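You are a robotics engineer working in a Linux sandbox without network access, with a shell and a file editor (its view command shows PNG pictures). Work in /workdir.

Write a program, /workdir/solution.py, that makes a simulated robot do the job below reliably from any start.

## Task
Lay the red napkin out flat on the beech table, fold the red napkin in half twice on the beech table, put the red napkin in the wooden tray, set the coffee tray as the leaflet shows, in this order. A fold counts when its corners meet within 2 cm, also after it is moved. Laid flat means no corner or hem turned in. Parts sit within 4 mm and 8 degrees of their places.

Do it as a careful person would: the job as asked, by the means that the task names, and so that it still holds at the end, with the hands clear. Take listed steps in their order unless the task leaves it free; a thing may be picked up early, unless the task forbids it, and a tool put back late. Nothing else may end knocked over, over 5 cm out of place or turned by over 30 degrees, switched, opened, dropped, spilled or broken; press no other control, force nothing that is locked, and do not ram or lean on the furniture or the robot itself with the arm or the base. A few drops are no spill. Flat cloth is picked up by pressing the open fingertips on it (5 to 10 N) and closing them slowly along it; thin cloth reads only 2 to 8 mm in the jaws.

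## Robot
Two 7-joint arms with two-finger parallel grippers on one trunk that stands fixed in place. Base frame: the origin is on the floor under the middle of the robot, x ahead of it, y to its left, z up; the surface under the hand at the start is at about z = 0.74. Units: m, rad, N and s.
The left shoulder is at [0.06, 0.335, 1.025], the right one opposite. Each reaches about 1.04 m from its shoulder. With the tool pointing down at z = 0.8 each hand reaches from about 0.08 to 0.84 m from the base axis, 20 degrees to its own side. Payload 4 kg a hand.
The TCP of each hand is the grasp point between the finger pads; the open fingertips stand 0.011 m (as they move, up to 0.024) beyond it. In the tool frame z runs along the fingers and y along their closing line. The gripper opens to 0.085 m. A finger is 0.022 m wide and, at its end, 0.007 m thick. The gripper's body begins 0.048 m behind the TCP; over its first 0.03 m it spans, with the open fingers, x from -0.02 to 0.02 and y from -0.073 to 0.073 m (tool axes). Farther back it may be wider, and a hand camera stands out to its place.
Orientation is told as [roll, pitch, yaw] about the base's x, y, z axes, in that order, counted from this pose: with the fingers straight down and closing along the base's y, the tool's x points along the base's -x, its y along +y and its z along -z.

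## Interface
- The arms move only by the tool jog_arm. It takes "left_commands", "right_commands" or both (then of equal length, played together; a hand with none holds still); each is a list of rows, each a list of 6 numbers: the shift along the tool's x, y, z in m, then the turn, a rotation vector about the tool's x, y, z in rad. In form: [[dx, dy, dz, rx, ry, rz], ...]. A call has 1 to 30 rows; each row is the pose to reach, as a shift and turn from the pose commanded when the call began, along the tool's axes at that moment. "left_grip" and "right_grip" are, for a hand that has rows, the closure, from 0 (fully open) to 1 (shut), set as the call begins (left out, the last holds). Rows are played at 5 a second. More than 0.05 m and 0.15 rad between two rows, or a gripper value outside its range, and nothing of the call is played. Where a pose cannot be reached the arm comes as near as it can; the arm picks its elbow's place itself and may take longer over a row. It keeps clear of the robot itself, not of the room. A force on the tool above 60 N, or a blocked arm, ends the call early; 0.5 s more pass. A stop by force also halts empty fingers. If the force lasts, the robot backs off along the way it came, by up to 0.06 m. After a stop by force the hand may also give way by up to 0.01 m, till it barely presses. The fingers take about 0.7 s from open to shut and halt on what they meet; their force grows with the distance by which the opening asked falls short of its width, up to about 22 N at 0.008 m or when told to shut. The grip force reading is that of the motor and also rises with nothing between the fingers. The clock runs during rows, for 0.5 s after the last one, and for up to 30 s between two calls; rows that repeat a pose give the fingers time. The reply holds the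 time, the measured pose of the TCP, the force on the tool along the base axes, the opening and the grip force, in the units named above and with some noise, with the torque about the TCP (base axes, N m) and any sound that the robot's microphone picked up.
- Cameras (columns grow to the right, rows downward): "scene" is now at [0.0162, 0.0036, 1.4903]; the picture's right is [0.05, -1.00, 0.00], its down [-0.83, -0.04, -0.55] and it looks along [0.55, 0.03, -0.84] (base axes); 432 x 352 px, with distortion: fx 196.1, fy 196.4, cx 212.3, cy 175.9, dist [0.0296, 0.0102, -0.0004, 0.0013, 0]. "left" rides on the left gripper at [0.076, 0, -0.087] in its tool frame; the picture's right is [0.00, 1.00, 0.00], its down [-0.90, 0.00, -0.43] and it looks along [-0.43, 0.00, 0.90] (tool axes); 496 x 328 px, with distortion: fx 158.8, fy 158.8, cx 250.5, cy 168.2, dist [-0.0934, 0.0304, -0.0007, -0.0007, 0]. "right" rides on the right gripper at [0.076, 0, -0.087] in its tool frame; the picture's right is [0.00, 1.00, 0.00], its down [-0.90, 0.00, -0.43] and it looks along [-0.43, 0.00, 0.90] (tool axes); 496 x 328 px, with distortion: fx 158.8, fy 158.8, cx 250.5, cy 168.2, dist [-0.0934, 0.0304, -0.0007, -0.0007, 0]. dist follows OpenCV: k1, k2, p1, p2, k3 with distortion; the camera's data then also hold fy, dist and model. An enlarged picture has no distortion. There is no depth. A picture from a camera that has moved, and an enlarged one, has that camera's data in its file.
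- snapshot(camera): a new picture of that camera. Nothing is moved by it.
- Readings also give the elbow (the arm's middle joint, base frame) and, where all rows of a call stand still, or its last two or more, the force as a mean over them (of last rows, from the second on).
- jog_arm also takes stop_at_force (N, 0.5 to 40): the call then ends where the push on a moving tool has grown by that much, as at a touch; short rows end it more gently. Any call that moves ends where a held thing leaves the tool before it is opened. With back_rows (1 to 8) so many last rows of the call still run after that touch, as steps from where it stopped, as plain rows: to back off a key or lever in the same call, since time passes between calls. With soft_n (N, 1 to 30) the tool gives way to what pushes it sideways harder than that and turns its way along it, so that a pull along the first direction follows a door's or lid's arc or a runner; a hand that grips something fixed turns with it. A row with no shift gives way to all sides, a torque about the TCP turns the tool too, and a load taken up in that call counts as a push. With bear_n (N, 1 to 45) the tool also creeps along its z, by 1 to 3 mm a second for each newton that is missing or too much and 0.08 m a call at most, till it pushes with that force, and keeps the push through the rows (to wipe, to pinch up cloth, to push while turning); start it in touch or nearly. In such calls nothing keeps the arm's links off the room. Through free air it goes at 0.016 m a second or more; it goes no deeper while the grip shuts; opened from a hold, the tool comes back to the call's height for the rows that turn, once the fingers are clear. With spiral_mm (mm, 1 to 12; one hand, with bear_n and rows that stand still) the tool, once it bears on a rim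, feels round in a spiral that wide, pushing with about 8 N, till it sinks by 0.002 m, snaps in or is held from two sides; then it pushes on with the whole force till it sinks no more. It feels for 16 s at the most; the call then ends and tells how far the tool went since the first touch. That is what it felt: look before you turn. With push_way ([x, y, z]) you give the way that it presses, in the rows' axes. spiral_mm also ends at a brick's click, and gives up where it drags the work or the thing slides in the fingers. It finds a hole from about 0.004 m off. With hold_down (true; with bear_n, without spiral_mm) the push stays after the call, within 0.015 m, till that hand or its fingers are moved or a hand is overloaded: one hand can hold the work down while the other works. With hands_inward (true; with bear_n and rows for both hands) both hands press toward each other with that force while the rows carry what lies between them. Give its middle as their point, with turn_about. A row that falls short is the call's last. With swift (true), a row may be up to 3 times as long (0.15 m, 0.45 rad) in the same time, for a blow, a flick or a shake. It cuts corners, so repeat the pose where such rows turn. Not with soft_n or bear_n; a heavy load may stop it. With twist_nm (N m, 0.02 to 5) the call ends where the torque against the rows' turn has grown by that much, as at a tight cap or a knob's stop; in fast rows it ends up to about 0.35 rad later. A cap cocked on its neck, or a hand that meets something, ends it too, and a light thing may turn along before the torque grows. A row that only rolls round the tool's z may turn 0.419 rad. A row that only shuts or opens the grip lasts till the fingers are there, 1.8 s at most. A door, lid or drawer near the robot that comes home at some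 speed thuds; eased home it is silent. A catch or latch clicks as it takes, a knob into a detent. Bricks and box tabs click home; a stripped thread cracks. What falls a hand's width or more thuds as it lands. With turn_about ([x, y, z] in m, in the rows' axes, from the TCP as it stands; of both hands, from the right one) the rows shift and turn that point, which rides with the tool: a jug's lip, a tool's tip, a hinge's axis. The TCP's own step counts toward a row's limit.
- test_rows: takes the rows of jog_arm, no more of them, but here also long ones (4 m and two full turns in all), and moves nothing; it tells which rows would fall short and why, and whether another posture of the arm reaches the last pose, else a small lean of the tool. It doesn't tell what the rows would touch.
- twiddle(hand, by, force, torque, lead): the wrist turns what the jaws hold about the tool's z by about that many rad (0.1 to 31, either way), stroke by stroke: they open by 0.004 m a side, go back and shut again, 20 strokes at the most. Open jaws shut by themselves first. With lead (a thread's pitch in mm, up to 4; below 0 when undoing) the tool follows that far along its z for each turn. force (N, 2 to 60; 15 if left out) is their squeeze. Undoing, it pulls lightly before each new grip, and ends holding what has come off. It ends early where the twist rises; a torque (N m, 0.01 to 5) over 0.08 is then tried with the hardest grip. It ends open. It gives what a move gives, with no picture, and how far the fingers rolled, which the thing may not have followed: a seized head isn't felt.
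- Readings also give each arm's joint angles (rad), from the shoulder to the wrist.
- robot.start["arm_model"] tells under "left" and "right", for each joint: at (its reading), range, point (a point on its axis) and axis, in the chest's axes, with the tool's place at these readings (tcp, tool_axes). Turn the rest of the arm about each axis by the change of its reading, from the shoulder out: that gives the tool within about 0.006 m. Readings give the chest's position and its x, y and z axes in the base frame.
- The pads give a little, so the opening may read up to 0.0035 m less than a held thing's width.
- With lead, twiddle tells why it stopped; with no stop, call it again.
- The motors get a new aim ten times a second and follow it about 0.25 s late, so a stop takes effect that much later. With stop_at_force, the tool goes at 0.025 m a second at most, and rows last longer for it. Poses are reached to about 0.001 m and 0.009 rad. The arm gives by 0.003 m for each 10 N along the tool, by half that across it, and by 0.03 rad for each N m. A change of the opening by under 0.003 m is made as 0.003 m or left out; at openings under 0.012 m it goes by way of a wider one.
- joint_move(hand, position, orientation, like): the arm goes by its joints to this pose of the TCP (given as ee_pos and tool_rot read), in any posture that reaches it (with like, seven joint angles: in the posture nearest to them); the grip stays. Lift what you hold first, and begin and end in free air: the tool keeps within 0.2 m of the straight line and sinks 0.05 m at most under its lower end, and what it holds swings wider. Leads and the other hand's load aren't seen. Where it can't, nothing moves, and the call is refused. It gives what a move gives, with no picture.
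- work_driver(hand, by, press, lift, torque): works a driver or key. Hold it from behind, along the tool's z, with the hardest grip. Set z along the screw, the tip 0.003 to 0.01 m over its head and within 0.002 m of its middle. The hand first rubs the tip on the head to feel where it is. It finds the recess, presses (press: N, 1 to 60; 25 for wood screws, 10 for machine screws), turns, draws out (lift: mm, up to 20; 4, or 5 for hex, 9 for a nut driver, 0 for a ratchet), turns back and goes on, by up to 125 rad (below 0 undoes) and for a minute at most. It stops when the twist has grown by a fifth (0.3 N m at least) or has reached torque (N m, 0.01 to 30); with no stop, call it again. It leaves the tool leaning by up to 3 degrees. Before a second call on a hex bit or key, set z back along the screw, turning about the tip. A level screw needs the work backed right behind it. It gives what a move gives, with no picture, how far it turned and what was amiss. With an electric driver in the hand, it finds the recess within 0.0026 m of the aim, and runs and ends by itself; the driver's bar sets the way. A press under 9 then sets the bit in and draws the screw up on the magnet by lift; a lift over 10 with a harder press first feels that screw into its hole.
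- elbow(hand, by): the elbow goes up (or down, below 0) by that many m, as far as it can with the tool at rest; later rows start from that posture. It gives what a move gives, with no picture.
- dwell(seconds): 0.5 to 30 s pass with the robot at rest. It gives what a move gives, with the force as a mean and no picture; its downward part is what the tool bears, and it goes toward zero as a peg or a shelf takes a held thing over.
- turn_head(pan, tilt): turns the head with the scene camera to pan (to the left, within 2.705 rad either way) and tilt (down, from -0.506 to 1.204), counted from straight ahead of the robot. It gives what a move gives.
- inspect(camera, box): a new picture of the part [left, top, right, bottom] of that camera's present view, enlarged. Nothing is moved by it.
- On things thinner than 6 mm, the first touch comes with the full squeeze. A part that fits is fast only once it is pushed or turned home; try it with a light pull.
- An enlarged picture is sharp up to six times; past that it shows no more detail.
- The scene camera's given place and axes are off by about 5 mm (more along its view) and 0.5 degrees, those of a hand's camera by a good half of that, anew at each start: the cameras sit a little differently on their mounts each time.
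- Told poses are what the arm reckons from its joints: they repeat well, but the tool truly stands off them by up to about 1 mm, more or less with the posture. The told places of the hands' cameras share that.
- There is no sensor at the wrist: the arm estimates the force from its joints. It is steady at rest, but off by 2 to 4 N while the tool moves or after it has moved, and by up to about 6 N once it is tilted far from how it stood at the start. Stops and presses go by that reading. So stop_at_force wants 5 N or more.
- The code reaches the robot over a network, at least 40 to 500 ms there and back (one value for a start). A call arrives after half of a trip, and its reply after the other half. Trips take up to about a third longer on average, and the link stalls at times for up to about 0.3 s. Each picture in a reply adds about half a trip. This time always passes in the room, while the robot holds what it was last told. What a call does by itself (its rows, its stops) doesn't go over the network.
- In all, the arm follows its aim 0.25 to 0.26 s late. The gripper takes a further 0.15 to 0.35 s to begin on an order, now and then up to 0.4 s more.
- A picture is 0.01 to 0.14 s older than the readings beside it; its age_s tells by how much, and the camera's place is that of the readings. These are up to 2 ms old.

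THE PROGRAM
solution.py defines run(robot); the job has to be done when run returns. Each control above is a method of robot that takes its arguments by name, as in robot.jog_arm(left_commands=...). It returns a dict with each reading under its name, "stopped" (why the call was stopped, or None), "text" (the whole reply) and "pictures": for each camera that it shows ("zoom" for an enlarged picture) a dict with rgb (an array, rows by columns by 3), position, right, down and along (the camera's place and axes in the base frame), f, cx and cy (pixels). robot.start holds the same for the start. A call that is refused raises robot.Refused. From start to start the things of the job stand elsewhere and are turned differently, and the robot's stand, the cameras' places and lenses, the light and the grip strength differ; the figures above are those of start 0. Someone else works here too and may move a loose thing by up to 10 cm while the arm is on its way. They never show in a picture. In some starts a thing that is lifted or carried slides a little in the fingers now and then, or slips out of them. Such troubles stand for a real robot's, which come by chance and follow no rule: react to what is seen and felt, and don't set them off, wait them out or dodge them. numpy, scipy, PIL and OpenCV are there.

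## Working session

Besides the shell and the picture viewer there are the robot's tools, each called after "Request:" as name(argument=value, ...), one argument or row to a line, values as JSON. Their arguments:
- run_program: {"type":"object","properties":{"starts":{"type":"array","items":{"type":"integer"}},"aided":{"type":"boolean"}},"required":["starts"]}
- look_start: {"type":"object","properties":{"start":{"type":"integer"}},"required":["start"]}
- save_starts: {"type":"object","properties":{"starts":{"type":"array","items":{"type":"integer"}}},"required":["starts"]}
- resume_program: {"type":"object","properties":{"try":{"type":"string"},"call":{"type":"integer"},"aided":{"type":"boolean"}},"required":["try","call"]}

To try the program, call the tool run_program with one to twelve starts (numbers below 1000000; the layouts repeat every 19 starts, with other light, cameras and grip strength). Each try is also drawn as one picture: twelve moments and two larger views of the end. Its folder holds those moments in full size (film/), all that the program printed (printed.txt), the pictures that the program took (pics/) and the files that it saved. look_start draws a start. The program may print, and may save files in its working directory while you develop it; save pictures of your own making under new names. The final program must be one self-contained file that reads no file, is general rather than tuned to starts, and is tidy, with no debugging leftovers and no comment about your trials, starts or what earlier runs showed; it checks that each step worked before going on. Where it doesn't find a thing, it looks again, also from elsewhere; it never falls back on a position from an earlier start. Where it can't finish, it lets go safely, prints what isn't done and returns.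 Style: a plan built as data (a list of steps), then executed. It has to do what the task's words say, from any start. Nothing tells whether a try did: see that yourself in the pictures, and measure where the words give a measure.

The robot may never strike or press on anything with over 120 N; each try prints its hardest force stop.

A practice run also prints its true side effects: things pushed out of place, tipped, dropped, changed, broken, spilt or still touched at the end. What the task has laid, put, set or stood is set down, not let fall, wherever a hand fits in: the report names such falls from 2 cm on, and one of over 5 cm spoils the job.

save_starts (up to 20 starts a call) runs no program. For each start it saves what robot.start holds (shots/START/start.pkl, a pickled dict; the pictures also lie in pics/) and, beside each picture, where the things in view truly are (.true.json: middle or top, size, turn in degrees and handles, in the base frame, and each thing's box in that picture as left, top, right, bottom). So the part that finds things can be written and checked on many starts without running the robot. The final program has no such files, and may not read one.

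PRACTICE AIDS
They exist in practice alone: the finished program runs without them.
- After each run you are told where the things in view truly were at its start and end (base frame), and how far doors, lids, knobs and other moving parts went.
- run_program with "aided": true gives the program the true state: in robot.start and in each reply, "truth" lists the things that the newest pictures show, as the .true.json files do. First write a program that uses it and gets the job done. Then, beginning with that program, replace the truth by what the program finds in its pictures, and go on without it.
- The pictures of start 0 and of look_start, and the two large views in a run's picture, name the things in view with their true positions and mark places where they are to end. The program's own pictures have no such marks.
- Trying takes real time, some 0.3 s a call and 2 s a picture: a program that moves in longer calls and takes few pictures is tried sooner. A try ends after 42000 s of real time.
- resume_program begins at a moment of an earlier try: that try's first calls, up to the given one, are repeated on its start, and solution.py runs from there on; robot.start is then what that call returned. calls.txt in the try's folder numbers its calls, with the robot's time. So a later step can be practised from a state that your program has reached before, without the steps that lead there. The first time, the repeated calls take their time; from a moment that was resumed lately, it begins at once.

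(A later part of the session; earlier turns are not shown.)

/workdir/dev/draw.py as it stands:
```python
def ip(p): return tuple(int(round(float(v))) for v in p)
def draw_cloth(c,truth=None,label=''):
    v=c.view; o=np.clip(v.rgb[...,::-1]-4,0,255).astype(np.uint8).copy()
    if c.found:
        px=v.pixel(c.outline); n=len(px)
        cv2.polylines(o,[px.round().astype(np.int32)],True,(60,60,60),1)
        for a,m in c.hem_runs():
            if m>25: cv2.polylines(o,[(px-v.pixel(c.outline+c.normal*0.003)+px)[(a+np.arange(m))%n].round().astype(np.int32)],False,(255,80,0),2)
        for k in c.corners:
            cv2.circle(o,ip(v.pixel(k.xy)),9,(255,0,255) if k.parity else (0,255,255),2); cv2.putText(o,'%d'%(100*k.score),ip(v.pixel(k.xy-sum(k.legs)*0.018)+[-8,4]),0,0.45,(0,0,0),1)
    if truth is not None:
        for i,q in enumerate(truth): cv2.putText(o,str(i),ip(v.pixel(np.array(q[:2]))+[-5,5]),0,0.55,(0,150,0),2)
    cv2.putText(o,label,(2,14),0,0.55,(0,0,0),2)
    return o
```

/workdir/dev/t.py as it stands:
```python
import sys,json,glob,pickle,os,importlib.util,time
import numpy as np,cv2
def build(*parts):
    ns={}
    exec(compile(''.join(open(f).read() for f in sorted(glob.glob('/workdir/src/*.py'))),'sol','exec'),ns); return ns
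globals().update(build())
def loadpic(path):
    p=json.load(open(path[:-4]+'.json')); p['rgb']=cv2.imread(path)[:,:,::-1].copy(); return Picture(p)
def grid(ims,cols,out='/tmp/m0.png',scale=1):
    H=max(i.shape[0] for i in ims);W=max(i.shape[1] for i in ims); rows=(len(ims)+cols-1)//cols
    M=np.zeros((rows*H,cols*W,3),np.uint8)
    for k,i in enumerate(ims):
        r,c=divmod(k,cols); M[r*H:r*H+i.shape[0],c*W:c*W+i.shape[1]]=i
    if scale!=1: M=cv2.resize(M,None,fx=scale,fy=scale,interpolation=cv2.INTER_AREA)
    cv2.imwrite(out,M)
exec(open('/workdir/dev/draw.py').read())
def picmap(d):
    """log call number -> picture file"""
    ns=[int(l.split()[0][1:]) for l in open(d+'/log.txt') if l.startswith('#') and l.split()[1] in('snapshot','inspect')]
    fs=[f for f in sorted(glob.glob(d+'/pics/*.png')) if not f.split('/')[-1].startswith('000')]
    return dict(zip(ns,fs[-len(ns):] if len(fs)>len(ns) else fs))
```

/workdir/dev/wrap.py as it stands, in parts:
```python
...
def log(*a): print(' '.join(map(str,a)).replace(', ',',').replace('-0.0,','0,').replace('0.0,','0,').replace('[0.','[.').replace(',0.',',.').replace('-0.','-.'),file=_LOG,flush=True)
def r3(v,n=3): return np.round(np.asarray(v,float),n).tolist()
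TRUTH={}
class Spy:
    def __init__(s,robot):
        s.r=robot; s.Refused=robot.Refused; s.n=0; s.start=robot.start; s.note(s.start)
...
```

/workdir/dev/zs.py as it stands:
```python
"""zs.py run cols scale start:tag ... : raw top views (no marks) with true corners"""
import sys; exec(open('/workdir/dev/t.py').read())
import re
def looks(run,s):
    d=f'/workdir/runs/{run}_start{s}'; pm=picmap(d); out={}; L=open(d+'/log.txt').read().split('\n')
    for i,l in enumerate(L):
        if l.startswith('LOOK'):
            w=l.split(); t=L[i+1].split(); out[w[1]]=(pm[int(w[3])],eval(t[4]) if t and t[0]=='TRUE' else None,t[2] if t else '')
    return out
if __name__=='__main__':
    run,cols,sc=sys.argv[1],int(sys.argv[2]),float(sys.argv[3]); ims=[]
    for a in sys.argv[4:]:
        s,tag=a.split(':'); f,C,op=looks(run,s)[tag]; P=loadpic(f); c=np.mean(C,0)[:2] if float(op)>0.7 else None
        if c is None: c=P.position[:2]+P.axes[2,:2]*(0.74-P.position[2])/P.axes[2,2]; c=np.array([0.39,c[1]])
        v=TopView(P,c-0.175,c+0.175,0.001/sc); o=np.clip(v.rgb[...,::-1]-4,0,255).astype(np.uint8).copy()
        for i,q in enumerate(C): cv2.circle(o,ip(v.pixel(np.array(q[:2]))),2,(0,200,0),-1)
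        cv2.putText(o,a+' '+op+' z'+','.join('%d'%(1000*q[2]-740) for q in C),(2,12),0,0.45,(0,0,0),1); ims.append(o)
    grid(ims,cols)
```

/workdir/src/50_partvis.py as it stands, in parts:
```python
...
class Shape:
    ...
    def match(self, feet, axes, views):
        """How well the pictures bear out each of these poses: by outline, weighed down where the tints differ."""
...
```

```bash
cd /workdir; python3 dev/zs.py 016 6 0.9 21:11 21:12 25:05 25:06 25:12 25:13 28:07 28:08 31:09 31:10 33:06 33:07 34:08 34:09; for s in 21 25 28 31 33 34; do echo == $s; grep -E "^(TRUE|STEP)" runs/016_start$s/log.txt | awk '$3<0.6 || /STEP/ || $3>0.95' | tail -22 | cut -c1-170; done
```

```text
== 21
TRUE 01 0.21 0.798 [[.479,-.089,.74],[.573,-.099,.746],[.446,-.112,.765],[.361,-.079,.741]] [40,91,94,118,127,212]
TRUE 02 0.35 0.782 [[.277,.009,.744],[.382,.075,.741],[.271,-.092,.741],[.465,-.031,.743]] [101,124,134,192,200,203]
TRUE 03 0.25 0.774 [[.301,.012,.741],[.284,-.002,.746],[.468,-.015,.747],[.288,.013,.743]] [13,15,22,169,182,184]
TRUE 04 0.31 0.776 [[.294,-.134,.741],[.436,-.094,.748],[.525,.088,.741],[.433,-.093,.75]] [3,144,147,202,203,320]
TRUE 09 0.98 0.752 [[.228,.144,.746],[.519,.138,.743],[.523,-.149,.741],[.238,-.149,.751]] [285,287,291,293,401,415]
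TRUE 10 0.99 0.752 [[.517,.149,.742],[.522,-.145,.743],[.225,-.148,.741],[.232,.143,.746]] [285,291,294,297,408,416]
STEP flat
TRUE 11 0.99 0.752 [[.517,.149,.742],[.522,-.145,.743],[.225,-.148,.741],[.232,.143,.746]] [285,291,294,297,408,416]
TRUE 12 0.53 0.75 [[.288,.15,.741],[.284,-.145,.741],[.285,-.147,.741],[.29,.143,.748]] [2,7,288,290,295,297]
STEP fold1
TRUE 13 0.53 0.75 [[.288,.15,.741],[.284,-.145,.741],[.285,-.147,.741],[.29,.143,.748]] [2,7,288,290,295,297]
TRUE 14 0.53 0.75 [[.288,.15,.741],[.284,-.145,.741],[.285,-.147,.741],[.29,.143,.748]] [2,7,288,290,295,297]
TRUE hang 0.06 0.918 [[.299,.007,.756],[.285,-.004,.772],[.282,-.005,.775],[.287,.016,.776]] [3,15,17,20,20,21]
TRUE hang 0.07 0.92 [[.299,-.174,.76],[.286,-.181,.778],[.283,-.181,.782],[.287,-.163,.778]] [3,14,16,17,18,18]
TRUE hang 0.23 0.781 [[.298,-.073,.744],[.286,-.06,.741],[.283,-.059,.742],[.287,-.052,.741]] [3,8,8,17,20,23]
TRUE 15 0.26 0.761 [[.298,-.073,.744],[.285,-.06,.741],[.283,-.059,.742],[.287,-.052,.741]] [2,8,8,18,20,23]
STEP fold2 (0.072,.008,10)
TRUE 16 0.26 0.761 [[.298,-.073,.744],[.285,-.06,.741],[.283,-.059,.742],[.287,-.052,.741]] [2,8,8,18,20,23]
TRUE 17 0.26 0.767 [[.312,-.08,.743],[.301,-.066,.741],[.303,-.071,.743],[.306,-.043,.74]] [5,12,17,23,28,37]
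== 25
TRUE 01 0.23 0.784 [[.427,-.021,.74],[.536,-.038,.743],[.394,-.109,.743],[.315,.027,.741]] [93,110,121,157,158,230]
TRUE 02 0.59 0.776 [[.286,.021,.741],[.507,-.103,.741],[.435,.107,.741],[.478,.233,.741]] [133,172,221,253,286,337]
TRUE 04 0.96 0.747 [[.239,-.103,.741],[.528,-.094,.742],[.514,.197,.741],[.227,.187,.741]] [287,289,290,291,406,411]
STEP flat
TRUE 05 0.96 0.747 [[.239,-.103,.741],[.528,-.094,.742],[.514,.197,.741],[.227,.187,.741]] [287,289,290,291,406,411]
TRUE 06 0.54 0.762 [[.287,-.08,.744],[.29,-.103,.741],[.257,.19,.741],[.322,.215,.741]] [23,69,271,294,297,319]
TRUE 07 0.54 0.762 [[.287,-.08,.744],[.29,-.103,.741],[.257,.19,.741],[.322,.215,.741]] [23,69,271,294,297,319]
TRUE 09 0.96 0.755 [[.526,-.091,.743],[.239,-.087,.741],[.249,.206,.741],[.52,.197,.754]] [271,287,288,293,399,406]
TRUE 10 0.97 0.756 [[.545,.205,.741],[.555,-.088,.741],[.26,-.098,.741],[.267,.192,.755]] [278,290,293,295,401,415]
TRUE 11 0.99 0.753 [[.26,.209,.742],[.543,.202,.741],[.547,-.089,.741],[.259,-.084,.749]] [283,288,291,293,403,413]
STEP flat
TRUE 12 0.99 0.753 [[.26,.209,.742],[.543,.202,.741],[.547,-.089,.741],[.259,-.084,.749]] [283,288,291,293,403,413]
TRUE 13 0.51 0.755 [[.291,.21,.743],[.289,.207,.741],[.284,-.089,.741],[.289,-.082,.753]] [3,8,289,292,296,299]
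STEP fold1
TRUE 14 0.51 0.755 [[.291,.21,.743],[.289,.207,.741],[.284,-.089,.741],[.289,-.082,.753]] [3,8,289,292,296,299]
TRUE hang 0.07 0.919 [[.29,.063,.773],[.298,.063,.767],[.317,.054,.741],[.299,.04,.779]] [8,21,22,23,24,28]
TRUE hang 0.07 0.924 [[.281,-.131,.78],[.289,-.131,.775],[.31,-.144,.746],[.289,-.158,.788]] [7,24,25,26,28,31]
TRUE hang 0.26 0.779 [[.288,-.025,.741],[.297,-.035,.742],[.315,-.066,.741],[.295,-.028,.757]] [7,7,13,35,42,49]
TRUE 15 0.29 0.767 [[.288,-.025,.741],[.296,-.035,.742],[.315,-.066,.741],[.294,-.028,.756]] [6,7,12,36,43,49]
STEP fold2 (0.064,.016,10)
TRUE 16 0.29 0.767 [[.288,-.025,.741],[.296,-.035,.742],[.315,-.066,.741],[.294,-.028,.756]] [6,7,12,36,43,49]
TRUE 17 0.23 0.782 [[.283,.037,.741],[.296,.035,.741],[.296,.001,.741],[.304,.013,.752]] [13,14,23,31,34,38]
== 28
TRUE 01 0.22 0.795 [[.367,-.006,.741],[.458,-.035,.741],[.347,-.081,.755],[.223,-.006,.741]] [77,95,120,144,144,236]
TRUE 02 0.24 0.807 [[.452,-.023,.747],[.568,-.066,.744],[.469,.021,.741],[.508,.13,.741]] [47,115,123,131,162,204]
TRUE 06 0.96 0.754 [[.51,.193,.741],[.556,-.095,.741],[.264,-.117,.742],[.242,.169,.741]] [269,286,291,292,395,410]
STEP flat
TRUE 07 0.96 0.754 [[.51,.193,.741],[.556,-.095,.741],[.264,-.117,.742],[.242,.169,.741]] [269,286,291,292,395,410]
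TRUE 08 0.52 0.754 [[.268,.19,.751],[.284,-.099,.741],[.285,-.086,.744],[.295,.2,.741]] [13,28,276,286,289,299]
STEP fold1
TRUE 09 0.52 0.754 [[.268,.19,.751],[.284,-.099,.741],[.285,-.086,.744],[.295,.2,.741]] [13,28,276,286,289,299]
TRUE hang 0.08 0.919 [[.271,.053,.788],[.279,.037,.775],[.274,.03,.794],[.313,.069,.769]] [8,17,23,44,46,55]
TRUE hang 0.08 0.921 [[.279,-.142,.79],[.289,-.162,.78],[.283,-.166,.8],[.323,-.143,.771]] [7,22,24,38,44,46]
TRUE hang 0.23 0.782 [[.274,-.011,.741],[.285,-.029,.742],[.281,-.015,.745],[.323,-.027,.742]] [8,14,21,38,43,51]
TRUE 10 0.26 0.766 [[.274,-.011,.741],[.286,-.029,.742],[.282,-.015,.745],[.323,-.026,.742]] [8,14,21,37,42,51]
STEP fold2 (0.072,.0245,10)
TRUE 11 0.26 0.766 [[.274,-.011,.741],[.286,-.029,.742],[.282,-.015,.745],[.323,-.026,.742]] [8,14,21,37,42,51]
TRUE 12 0.27 0.772 [[.27,.004,.741],[.281,-.016,.742],[.289,-.002,.747],[.295,.017,.741]] [16,19,19,22,28,35]
STEP square
TRUE 13 0.27 0.772 [[.27,.004,.741],[.281,-.016,.742],[.289,-.002,.747],[.295,.017,.741]] [16,19,19,22,28,35]
TRUE tray 0.26 0.772 [[.514,.43,.746],[.52,.44,.747],[.509,.448,.751],[.492,.432,.747]] [11,13,18,22,23,29]
TRUE end 0.26 0.772 [[.514,.265,.746],[.519,.275,.747],[.509,.283,.752],[.491,.268,.747]] [11,12,18,23,23,28]
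== 31
TRUE 01 0.22 0.797 [[.388,.068,.741],[.506,.062,.741],[.395,.022,.766],[.277,.096,.741]] [46,114,117,118,139,231]
TRUE 02 0.4 0.777 [[.345,-.04,.747],[.488,-.071,.741],[.452,.071,.75],[.508,.176,.74]] [119,146,146,154,247,270]
TRUE 08 0.97 0.754 [[.505,-.11,.742],[.221,-.09,.747],[.244,.195,.741],[.525,.175,.754]] [281,284,285,285,401,403]
STEP flat
TRUE 09 0.97 0.754 [[.505,-.11,.742],[.221,-.09,.747],[.244,.195,.741],[.525,.175,.754]] [281,284,285,285,401,403]
TRUE 10 0.47 0.754 [[.288,-.084,.741],[.282,-.085,.747],[.285,.204,.741],[.303,.205,.741]] [6,18,288,289,289,290]
STEP fold1
TRUE 11 0.47 0.754 [[.288,-.084,.741],[.282,-.085,.747],[.285,.204,.741],[.303,.205,.741]] [6,18,288,289,289,290]
TRUE hang 0.09 0.918 [[.301,.059,.774],[.295,.045,.776],[.26,.058,.815],[.312,.058,.775]] [11,15,21,37,41,51]
TRUE hang 0.09 0.921 [[.297,-.128,.781],[.289,-.146,.783],[.256,-.117,.81],[.309,-.13,.776]] [12,19,25,42,43,54]
TRUE hang 0.24 0.781 [[.291,-.025,.742],[.286,-.023,.749],[.247,.038,.741],[.284,-.002,.746]] [5,21,24,54,72,76]
TRUE 12 0.27 0.763 [[.29,-.024,.742],[.286,-.022,.748],[.248,.037,.741],[.285,-.002,.746]] [4,20,22,53,70,74]
STEP fold2 (0.072,.0245,10)
TRUE 13 0.27 0.763 [[.29,-.024,.742],[.286,-.022,.748],[.248,.037,.741],[.285,-.002,.746]] [4,20,22,53,70,74]
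TRUE 14 0.23 0.781 [[.329,-.018,.741],[.29,-.01,.741],[.273,.034,.741],[.326,-.004,.747]] [14,36,39,47,65,76]
STEP square
TRUE 15 0.23 0.781 [[.329,-.018,.741],[.29,-.01,.741],[.273,.034,.741],[.326,-.004,.747]] [14,36,39,47,65,76]
TRUE tray 0.17 0.844 [[.334,.019,.741],[.299,.026,.741],[.311,.091,.741],[.332,.045,.741]] [26,35,38,50,66,75]
TRUE 16 0.17 0.844 [[.334,.019,.741],[.299,.026,.741],[.311,.091,.741],[.332,.045,.741]] [26,35,38,50,66,75]
== 33
TRUE 01 0.27 0.799 [[.373,-.104,.741],[.487,-.116,.742],[.338,-.164,.773],[.219,-.091,.741]] [69,114,139,154,156,269]
TRUE 02 0.4 0.774 [[.406,-.126,.747],[.51,-.192,.741],[.401,-.004,.743],[.487,.138,.741]] [122,123,166,217,276,330]
TRUE 04 0.97 0.749 [[.533,-.137,.744],[.243,-.143,.741],[.239,.146,.741],[.522,.148,.745]] [283,285,289,290,403,408]
TRUE 05 0.99 0.748 [[.533,-.146,.743],[.241,-.155,.741],[.237,.14,.741],[.529,.146,.743]] [292,292,292,295,411,416]
STEP flat
TRUE 06 0.99 0.748 [[.533,-.146,.743],[.241,-.155,.741],[.237,.14,.741],[.529,.146,.743]] [292,292,292,295,411,416]
TRUE 07 0.55 0.756 [[.291,-.163,.741],[.286,-.135,.742],[.317,.159,.742],[.255,.127,.741]] [28,69,263,292,295,323]
TRUE 08 0.55 0.756 [[.291,-.163,.741],[.286,-.135,.742],[.317,.159,.742],[.255,.127,.741]] [28,69,263,292,295,323]
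TRUE 09 0.53 0.771 [[.249,-.147,.745],[.246,-.106,.742],[.455,.088,.756],[.244,.142,.741]] [41,217,248,285,289,312]
TRUE 10 0.44 0.779 [[.5,-.135,.76],[.536,-.099,.769],[.424,.043,.741],[.523,.132,.757]] [50,133,180,193,231,267]
TRUE 11 0.38 0.785 [[.494,-.025,.757],[.501,-.12,.748],[.333,.021,.741],[.489,.099,.752]] [95,124,167,174,219,219]
TRUE 12 0.24 0.786 [[.516,-.072,.759],[.506,-.143,.745],[.539,.101,.741],[.45,.029,.741]] [71,114,120,174,180,246]
TRUE 13 0.37 0.779 [[.213,-.015,.747],[.289,.027,.741],[.515,.004,.741],[.343,.033,.741]] [54,86,138,174,227,302]
TRUE 14 0.39 0.775 [[.412,-.129,.741],[.397,-.083,.748],[.51,.126,.742],[.423,.09,.741]] [48,94,174,219,237,273]
TRUE 15 0.34 0.768 [[.429,-.127,.748],[.451,-.027,.754],[.381,.107,.741],[.463,.147,.741]] [91,102,151,174,238,276]
== 34
TRUE 01 0.24 0.798 [[.359,-.01,.74],[.462,-.035,.744],[.319,-.063,.777],[.214,.016,.741]] [66,105,131,145,147,253]
TRUE 02 0.25 0.787 [[.466,.073,.741],[.564,.036,.743],[.35,.121,.741],[.308,.155,.75]] [54,104,125,178,230,282]
TRUE 03 0.34 0.786 [[.42,-.025,.751],[.527,-.117,.741],[.334,-.017,.741],[.508,.128,.751]] [86,141,176,217,226,245]
TRUE 04 0.56 0.767 [[.354,.053,.741],[.281,-.006,.746],[.489,-.042,.742],[.502,.138,.766]] [93,165,170,180,211,263]
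TRUE 07 0.97 0.751 [[.263,-.1,.747],[.544,-.091,.742],[.552,.197,.741],[.262,.194,.741]] [281,288,290,294,400,414]
STEP flat
TRUE 08 0.97 0.751 [[.263,-.1,.747],[.544,-.091,.742],[.552,.197,.741],[.262,.194,.741]] [281,288,290,294,400,414]
TRUE 09 0.51 0.752 [[.283,-.093,.75],[.283,-.091,.741],[.281,.203,.741],[.287,.2,.742]] [2,6,291,293,294,296]
STEP fold1
TRUE 10 0.51 0.752 [[.283,-.093,.75],[.283,-.091,.741],[.281,.203,.741],[.287,.2,.742]] [2,6,291,293,294,296]
TRUE hang 0.11 0.917 [[.295,.025,.778],[.296,.034,.773],[.287,.046,.769],[.297,.051,.773]] [9,11,15,17,22,26]
TRUE hang 0.1 0.92 [[.305,-.163,.784],[.307,-.154,.778],[.29,-.154,.773],[.299,-.151,.776]] [8,9,9,13,17,17]
TRUE hang 0.22 0.78 [[.291,-.032,.75],[.299,-.032,.742],[.283,-.03,.741],[.283,-.021,.741]] [8,8,8,13,16,19]
TRUE 11 0.25 0.763 [[.29,-.032,.749],[.298,-.033,.742],[.283,-.031,.741],[.283,-.021,.741]] [7,8,9,13,15,19]
STEP fold2 (0.072,.008,10)
TRUE 12 0.25 0.763 [[.29,-.032,.749],[.298,-.033,.742],[.283,-.031,.741],[.283,-.021,.741]] [7,8,9,13,15,19]
TRUE 13 0.25 0.767 [[.296,-.016,.753],[.298,-.016,.744],[.28,-.015,.742],[.282,-.007,.741]] [2,8,16,16,18,18]
STEP square
TRUE 14 0.25 0.767 [[.296,-.016,.753],[.298,-.016,.744],[.28,-.015,.742],[.282,-.007,.741]] [2,8,16,16,18,18]
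TRUE tray 0.27 0.774 [[.511,.413,.758],[.506,.411,.747],[.508,.394,.747],[.495,.388,.749]] [5,14,17,19,25,29]
TRUE end 0.26 0.774 [[.509,.174,.759],[.504,.172,.747],[.506,.155,.747],[.493,.149,.749]] [5,14,17,19,25,29]
```

View /tmp/m0.png

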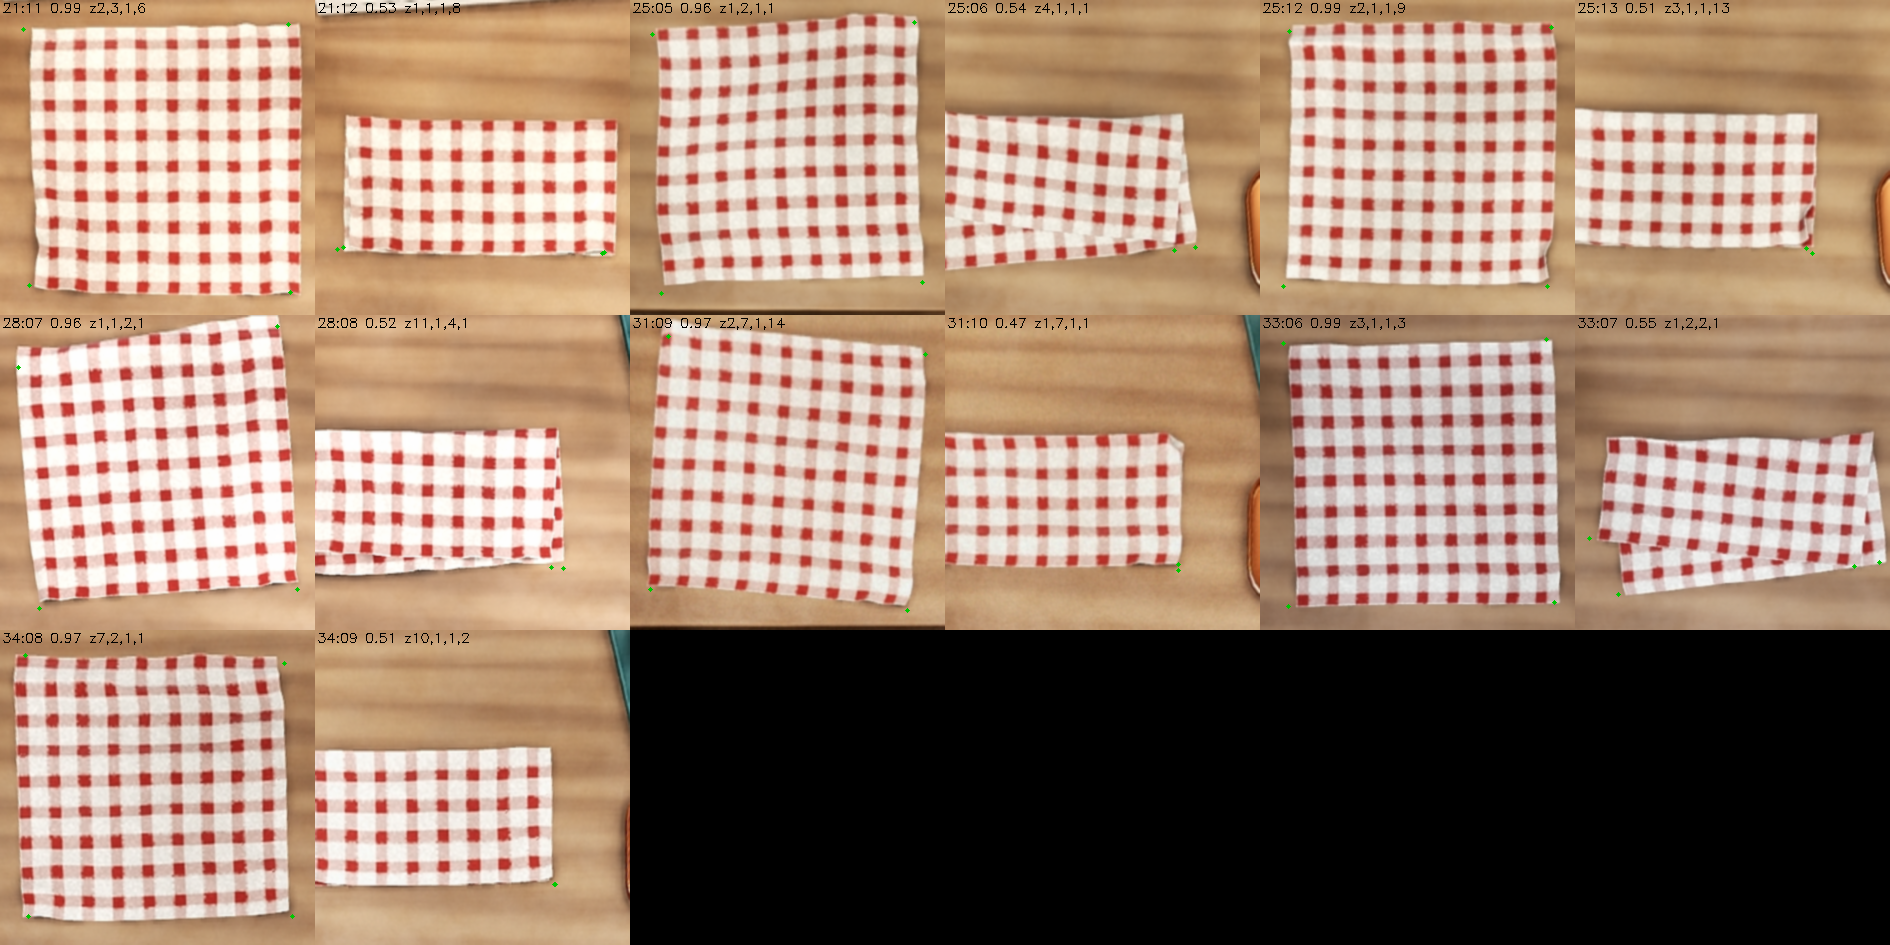

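```bash
cd /workdir; p(){ awk -v a="LOOK $2" -v b="LOOK $3" 'index($0,a)==1{f=1} index($0,b)==1{f=0} f' runs/016_start$1/log.txt | sed 's/ q\[[^]]*\]//g' | cut -c1-260; }; p 25 05 06; p 33 06 07; p 28 07 08; p 34 08 09
```

```text
LOOK 05 call 59 t 110.4 area 0.962 hem 0.95 sides [.283,.287,.287,.287] bulge 0.007 corners [([.513,.198],.96,0),([.228,.189],.91,1),([.237,-.099],.91,0),([.527,-.092],.94,1)]
TRUE 05 0.96 0.747 [[.239,-.103,.741],[.528,-.094,.742],[.514,.197,.741],[.227,.187,.741]] [287,289,290,291,406,411]
TAKE {'left': ('fold',[.371,.182],92,.042),'right': ('fold',[.382,-.077],-88,.042)}
#60 jog_ 5 {'swift': True,'left_grip': 0.51,'right_grip': 0.51} t 113.2  L [.371,.182,.867] [0,0,1.61] F[0,-2.0,3.0] gap 0.042 R [.381,-.077,.866] [0,0,-1.53] F[0,0,2.0] gap 0.0424
#61 snapshot left
  like 0.93
#62 snapshot right
  like 0.99
NEAR True {'left': [-33.0,-1.0],'right': [0,-3.0]}
#63 jog_ 4 {} t 116.0  L [.338,.181,.767] [0,0,1.61] F[1.0,-1.0,1.0] gap 0.042 R [.381,-.08,.766] [0,-.01,-1.53] F[1.0,0,-.0] gap 0.0424
#64 jog_ 4 {'bear_n': 7} t 117.7  L [.339,.179,.763] [0,0,1.61] F[1.0,0,3.0] gap 0.0424 R [.381,-.078,.763] [0,-.01,-1.53] F[2.0,-3.0,7.0] gap 0.0428
#65 jog_ 4 {'bear_n': 7,'left_grip': 1.0,'right_grip': 1.0} t 124.1  L [.339,.178,.765] [0,0,1.61] F[2.0,0,6.0] gap 0.0021 R [.382,-.077,.765] [0,0,-1.53] F[1.0,1.0,8.0] gap 0.0025
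#66 jog_ 28 {} t 130.6  L [.428,.192,.771] [.5,0,1.57] F[-3.0,-1.0,3.0] gap 0.0021 R [.428,-.074,.769] [-.5,0,-1.57] F[1.0,1.0,.0] gap 0.0021
#67 jog_ 2 {'left_grip': 0.76,'right_grip': 0.76} t 132.3  L [.428,.192,.771] [.5,0,1.57] F[-3.0,0,3.0] gap 0.0199 R [.427,-.074,.769] [-.5,0,-1.57] F[1.0,1.0,1.0] gap 0.0203
#68 jog_ 6 {} t 134.3  L [.473,.191,.841] [.5,0,1.57] F[2.0,-1.0,1.0] gap 0.0199 R [.472,-.074,.84] [-.5,0,-1.57] F[1.0,1.0,-1.0] gap 0.0199
#69 jog_ 6 {'swift': True} t 136.7  L [.419,.397,1.018] [0,0,1.57] F[1.0,-1.0,1.0] gap 0.0199 R [.42,-.279,1.017] [0,0,-1.57] F[0,0,1.0] gap 0.0199
#70 inspect scene
LOOK 06 call 73 t 121.7 area 0.979 hem 0.97 sides [.289,.29,.29,.29] bulge 0.003 corners [([.526,.15],.95,1),([.235,.141],.95,0),([.241,-.15],.96,1),([.532,-.142],.93,0)]
TRUE 06 0.99 0.748 [[.533,-.146,.743],[.241,-.155,.741],[.237,.14,.741],[.529,.146,.743]] [292,292,292,295,411,416]
TAKE {'left': ('fold',[.381,.128],91,.042),'right': ('fold',[.386,-.132],-89,.042)}
#74 jog_ 5 {'swift': True,'left_grip': 0.51,'right_grip': 0.51} t 123.5  L [.381,.127,.867] [0,0,1.59] F[0,-1.0,2.0] gap 0.0419 R [.386,-.133,.867] [0,0,-1.55] F[0,0,1.0] gap 0.0419
#75 snapshot left
  like 0.90
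#76 snapshot right
  like 0.99
NEAR True {'left': [-32.0,-4.0],'right': [0,-2.0]}
#77 jog_ 4 {} t 125.1  L [.35,.124,.767] [0,0,1.59] F[0,0,1.0] gap 0.0419 R [.386,-.134,.766] [0,0,-1.55] F[-1.0,0,2.0] gap 0.0419
#78 jog_ 4 {'bear_n': 7} t 126.4  L [.35,.121,.764] [0,0,1.59] F[-1.0,2.0,4.0] gap 0.0419 R [.386,-.133,.763] [0,0,-1.55] F[0,-1.0,4.0] gap 0.0419
#79 jog_ 4 {'bear_n': 7,'left_grip': 1.0,'right_grip': 1.0} t 129.6  L [.351,.121,.765] [0,0,1.59] F[0,2.0,7.0] gap 0.002 R [.386,-.132,.765] [0,0,-1.55] F[-1.0,1.0,7.0] gap 0.002
#80 jog_ 28 {} t 135.8  L [.427,.131,.769] [.5,-.01,1.58] F[0,-2.0,2.0] gap 0.002 R [.427,-.131,.77] [-.5,0,-1.57] F[-1.0,2.0,1.0] gap 0.002
#81 jog_ 2 {'left_grip': 0.76,'right_grip': 0.76} t 137.1  L [.426,.131,.769] [.5,-.01,1.58] F[0,-2.0,2.0] gap 0.0201 R [.427,-.131,.77] [-.5,0,-1.57] F[-1.0,1.0,1.0] gap 0.0201
#82 jog_ 6 {} t 139.0  L [.472,.131,.84] [.5,-.01,1.58] F[0,0,.0] gap 0.0201 R [.473,-.131,.84] [-.5,0,-1.57] F[-1.0,2.0,.0] gap 0.0201
#83 jog_ 6 {'swift': True} t 140.9  L [.419,.3,1.018] [0,-.01,1.57] F[0,0,2.0] gap 0.0201 R [.42,-.291,1.017] [0,0,-1.57] F[0,1.0,.0] gap 0.0201
#84 inspect scene
LOOK 07 call 93 t 168.5 area 0.986 hem 0.86 sides [.282,.287,.294,.289] bulge 0.006 corners [([.521,.188],.84,1),([.24,.164],.79,1),([.259,-.121],.93,0),([.554,-.101],.91,1)]
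TRUE 07 0.96 0.754 [[.51,.193,.741],[.556,-.095,.741],[.264,-.117,.742],[.242,.169,.741]] [269,286,291,292,395,410]
TAKE {'left': ('fold',[.381,.166],95,.042),'right': ('fold',[.406,-.099],-85,.042)}
#94 jog_ 5 {'swift': True,'left_grip': 0.51,'right_grip': 0.51} t 171.0  L [.38,.166,.866] [0,0,1.67] F[1.0,-1.0,.0] gap 0.0408 R [.407,-.099,.867] [0,0,-1.48] F[-2.0,1.0,-1.0] gap 0.0416
#95 snapshot left
  like 0.98
#96 snapshot right
  like 0.98
NEAR True {'left': [4.0,5.0],'right': [0,5.0]}
#97 jog_ 4 {} t 172.7  L [.383,.171,.766] [.01,-.01,1.67] F[1.0,1.0,.0] gap 0.0408 R [.407,-.094,.767] [0,0,-1.48] F[0,0,.0] gap 0.0416
#98 jog_ 4 {'bear_n': 7} t 174.0  L [.384,.171,.764] [0,0,1.67] F[0,0,8.0] gap 0.0411 R [.407,-.094,.763] [0,0,-1.48] F[-3.0,-1.0,9.0] gap 0.0416
#99 jog_ 4 {'bear_n': 7,'left_grip': 1.0,'right_grip': 1.0} t 180.2  L [.384,.171,.765] [0,0,1.66] F[0,1.0,8.0] gap 0.0016 R [.408,-.093,.764] [0,0,-1.48] F[-1.0,0,6.0] gap 0.0021
#100 jog_ 30 {} t 186.9  L [.423,.186,.77] [.5,-.01,1.57] F[1.0,-2.0,-.0] gap 0.0016 R [.422,-.081,.769] [-.5,0,-1.57] F[0,0,-.0] gap 0.0021
#101 jog_ 2 {'left_grip': 0.76,'right_grip': 0.76} t 188.3  L [.423,.186,.77] [.5,-.01,1.57] F[1.0,-1.0,-.0] gap 0.0195 R [.422,-.081,.769] [-.5,0,-1.57] F[-1.0,-2.0,.0] gap 0.02
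#102 jog_ 6 {} t 190.0  L [.468,.186,.84] [.5,-.01,1.57] F[1.0,-1.0,-1.0] gap 0.0195 R [.467,-.081,.84] [-.5,0,-1.57] F[0,0,-1.0] gap 0.02
#103 jog_ 6 {'swift': True} t 191.9  L [.42,.356,1.019] [0,0,1.57] F[1.0,0,1.0] gap 0.0195 R [.419,-.28,1.017] [0,0,-1.57] F[-1.0,0,-.0] gap 0.02
#104 inspect scene
LOOK 08 call 106 t 200.2 area 0.998 hem 0.94 sides [.29,.294,.282,.288] bulge 0.008 corners [([.548,.197],.92,0),([.257,.19],.93,1),([.263,-.106],.94,0),([.546,-.091],.76,1)]
TRUE 08 0.97 0.751 [[.263,-.1,.747],[.544,-.091,.742],[.552,.197,.741],[.262,.194,.741]] [281,288,290,294,400,414]
TAKE {'left': ('fold',[.403,.18],90,.042),'right': ('fold',[.405,-.087],-90,.042)}
#107 jog_ 5 {'swift': True,'left_grip': 0.51,'right_grip': 0.51} t 202.4  L [.401,.18,.865] [0,0,1.58] F[0,-2.0,-.0] gap 0.0417 R [.404,-.087,.866] [0,0,-1.56] F[1.0,-1.0,2.0] gap 0.0411
#108 snapshot left
  like 0.98
#109 snapshot right
  like 0.99
NEAR True {'left': [3.0,1.0],'right': [0,2.0]}
#110 jog_ 4 {} t 204.3  L [.405,.181,.764] [0,0,1.58] F[0,-2.0,.0] gap 0.0417 R [.405,-.085,.766] [0,0,-1.56] F[0,1.0,1.0] gap 0.0411
#111 jog_ 4 {'bear_n': 7} t 205.8  L [.405,.181,.764] [0,0,1.58] F[-1.0,-1.0,8.0] gap 0.042 R [.405,-.085,.764] [0,0,-1.56] F[3.0,0,8.0] gap 0.0417
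#112 jog_ 4 {'bear_n': 7,'left_grip': 1.0,'right_grip': 1.0} t 212.0  L [.405,.18,.765] [0,0,1.58] F[-1.0,-2.0,7.0] gap 0.0024 R [.406,-.084,.766] [0,0,-1.56] F[2.0,1.0,7.0] gap 0.0033
#113 jog_ 29 {} t 218.4  L [.427,.185,.769] [.5,0,1.58] F[1.0,-2.0,1.0] gap 0.0024 R [.426,-.081,.769] [-.5,0,-1.57] F[1.0,0,4.0] gap 0.0021
#114 jog_ 2 {'left_grip': 0.76,'right_grip': 0.76} t 219.9  L [.427,.185,.769] [.5,0,1.58] F[1.0,-2.0,1.0] gap 0.0204 R [.426,-.081,.769] [-.5,0,-1.57] F[2.0,0,4.0] gap 0.0201
#115 jog_ 6 {} t 221.7  L [.472,.186,.839] [.5,0,1.58] F[2.0,-2.0,1.0] gap 0.0204 R [.471,-.081,.839] [-.5,0,-1.57] F[4.0,1.0,1.0] gap 0.0201
#116 jog_ 6 {'swift': True} t 223.8  L [.419,.405,1.016] [0,0,1.57] F[0,-1.0,-.0] gap 0.0204 R [.419,-.279,1.017] [0,0,-1.57] F[2.0,2.0,1.0] gap 0.0201
#117 inspect scene
```

```bash
cd /workdir; cat dev/t.py; cat > dev/near.py <<'E'
"""near.py run start:tag ... : the hand cameras' pictures taken after that look"""
import sys; exec(open('/workdir/dev/t.py').read())
import re
run=sys.argv[1]; ims=[]
for a in sys.argv[2:]:
    s,tag=a.split(':'); d=f'/workdir/runs/{run}_start{s}'; pm=picmap(d); on=False
    for l in open(d+'/log.txt'):
        if l.startswith('LOOK'): on=l.split()[1]==tag
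        m=re.match(r'#(\d+) snapshot (left|right)',l)
        if on and m:
            P=loadpic(pm[int(m[1])]); o=cv2.resize(P.rgb[20:260,110:390,::-1],None,fx=1.7,fy=1.7,interpolation=cv2.INTER_CUBIC)
            cv2.putText(o,a+' '+m[2],(2,14),0,0.55,(0,0,0),2); ims.append(o)
grid(ims,4)
E
python3 dev/near.py 016 25:09 25:10 26:06 37:05 37:09 21:09
```

```text
import sys,json,glob,pickle,os,importlib.util,time
import numpy as np,cv2
def build(*parts):
    ns={}
    exec(compile(''.join(open(f).read() for f in sorted(glob.glob('/workdir/src/*.py'))),'sol','exec'),ns); return ns
globals().update(build())
def loadpic(path):
    p=json.load(open(path[:-4]+'.json')); p['rgb']=cv2.imread(path)[:,:,::-1].copy(); return Picture(p)
def grid(ims,cols,out='/tmp/m0.png',scale=1):
    H=max(i.shape[0] for i in ims);W=max(i.shape[1] for i in ims); rows=(len(ims)+cols-1)//cols
    M=np.zeros((rows*H,cols*W,3),np.uint8)
    for k,i in enumerate(ims):
        r,c=divmod(k,cols); M[r*H:r*H+i.shape[0],c*W:c*W+i.shape[1]]=i
    if scale!=1: M=cv2.resize(M,None,fx=scale,fy=scale,interpolation=cv2.INTER_AREA)
    cv2.imwrite(out,M)
exec(open('/workdir/dev/draw.py').read())
def picmap(d):
    """log call number -> picture file"""
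    ns=[int(l.split()[0][1:]) for l in open(d+'/log.txt') if l.startswith('#') and l.split()[1] in('snapshot','inspect')]
    fs=[f for f in sorted(glob.glob(d+'/pics/*.png')) if not f.split('/')[-1].startswith('000')]
    return dict(zip(ns,fs[-len(ns):] if len(fs)>len(ns) else fs))
```

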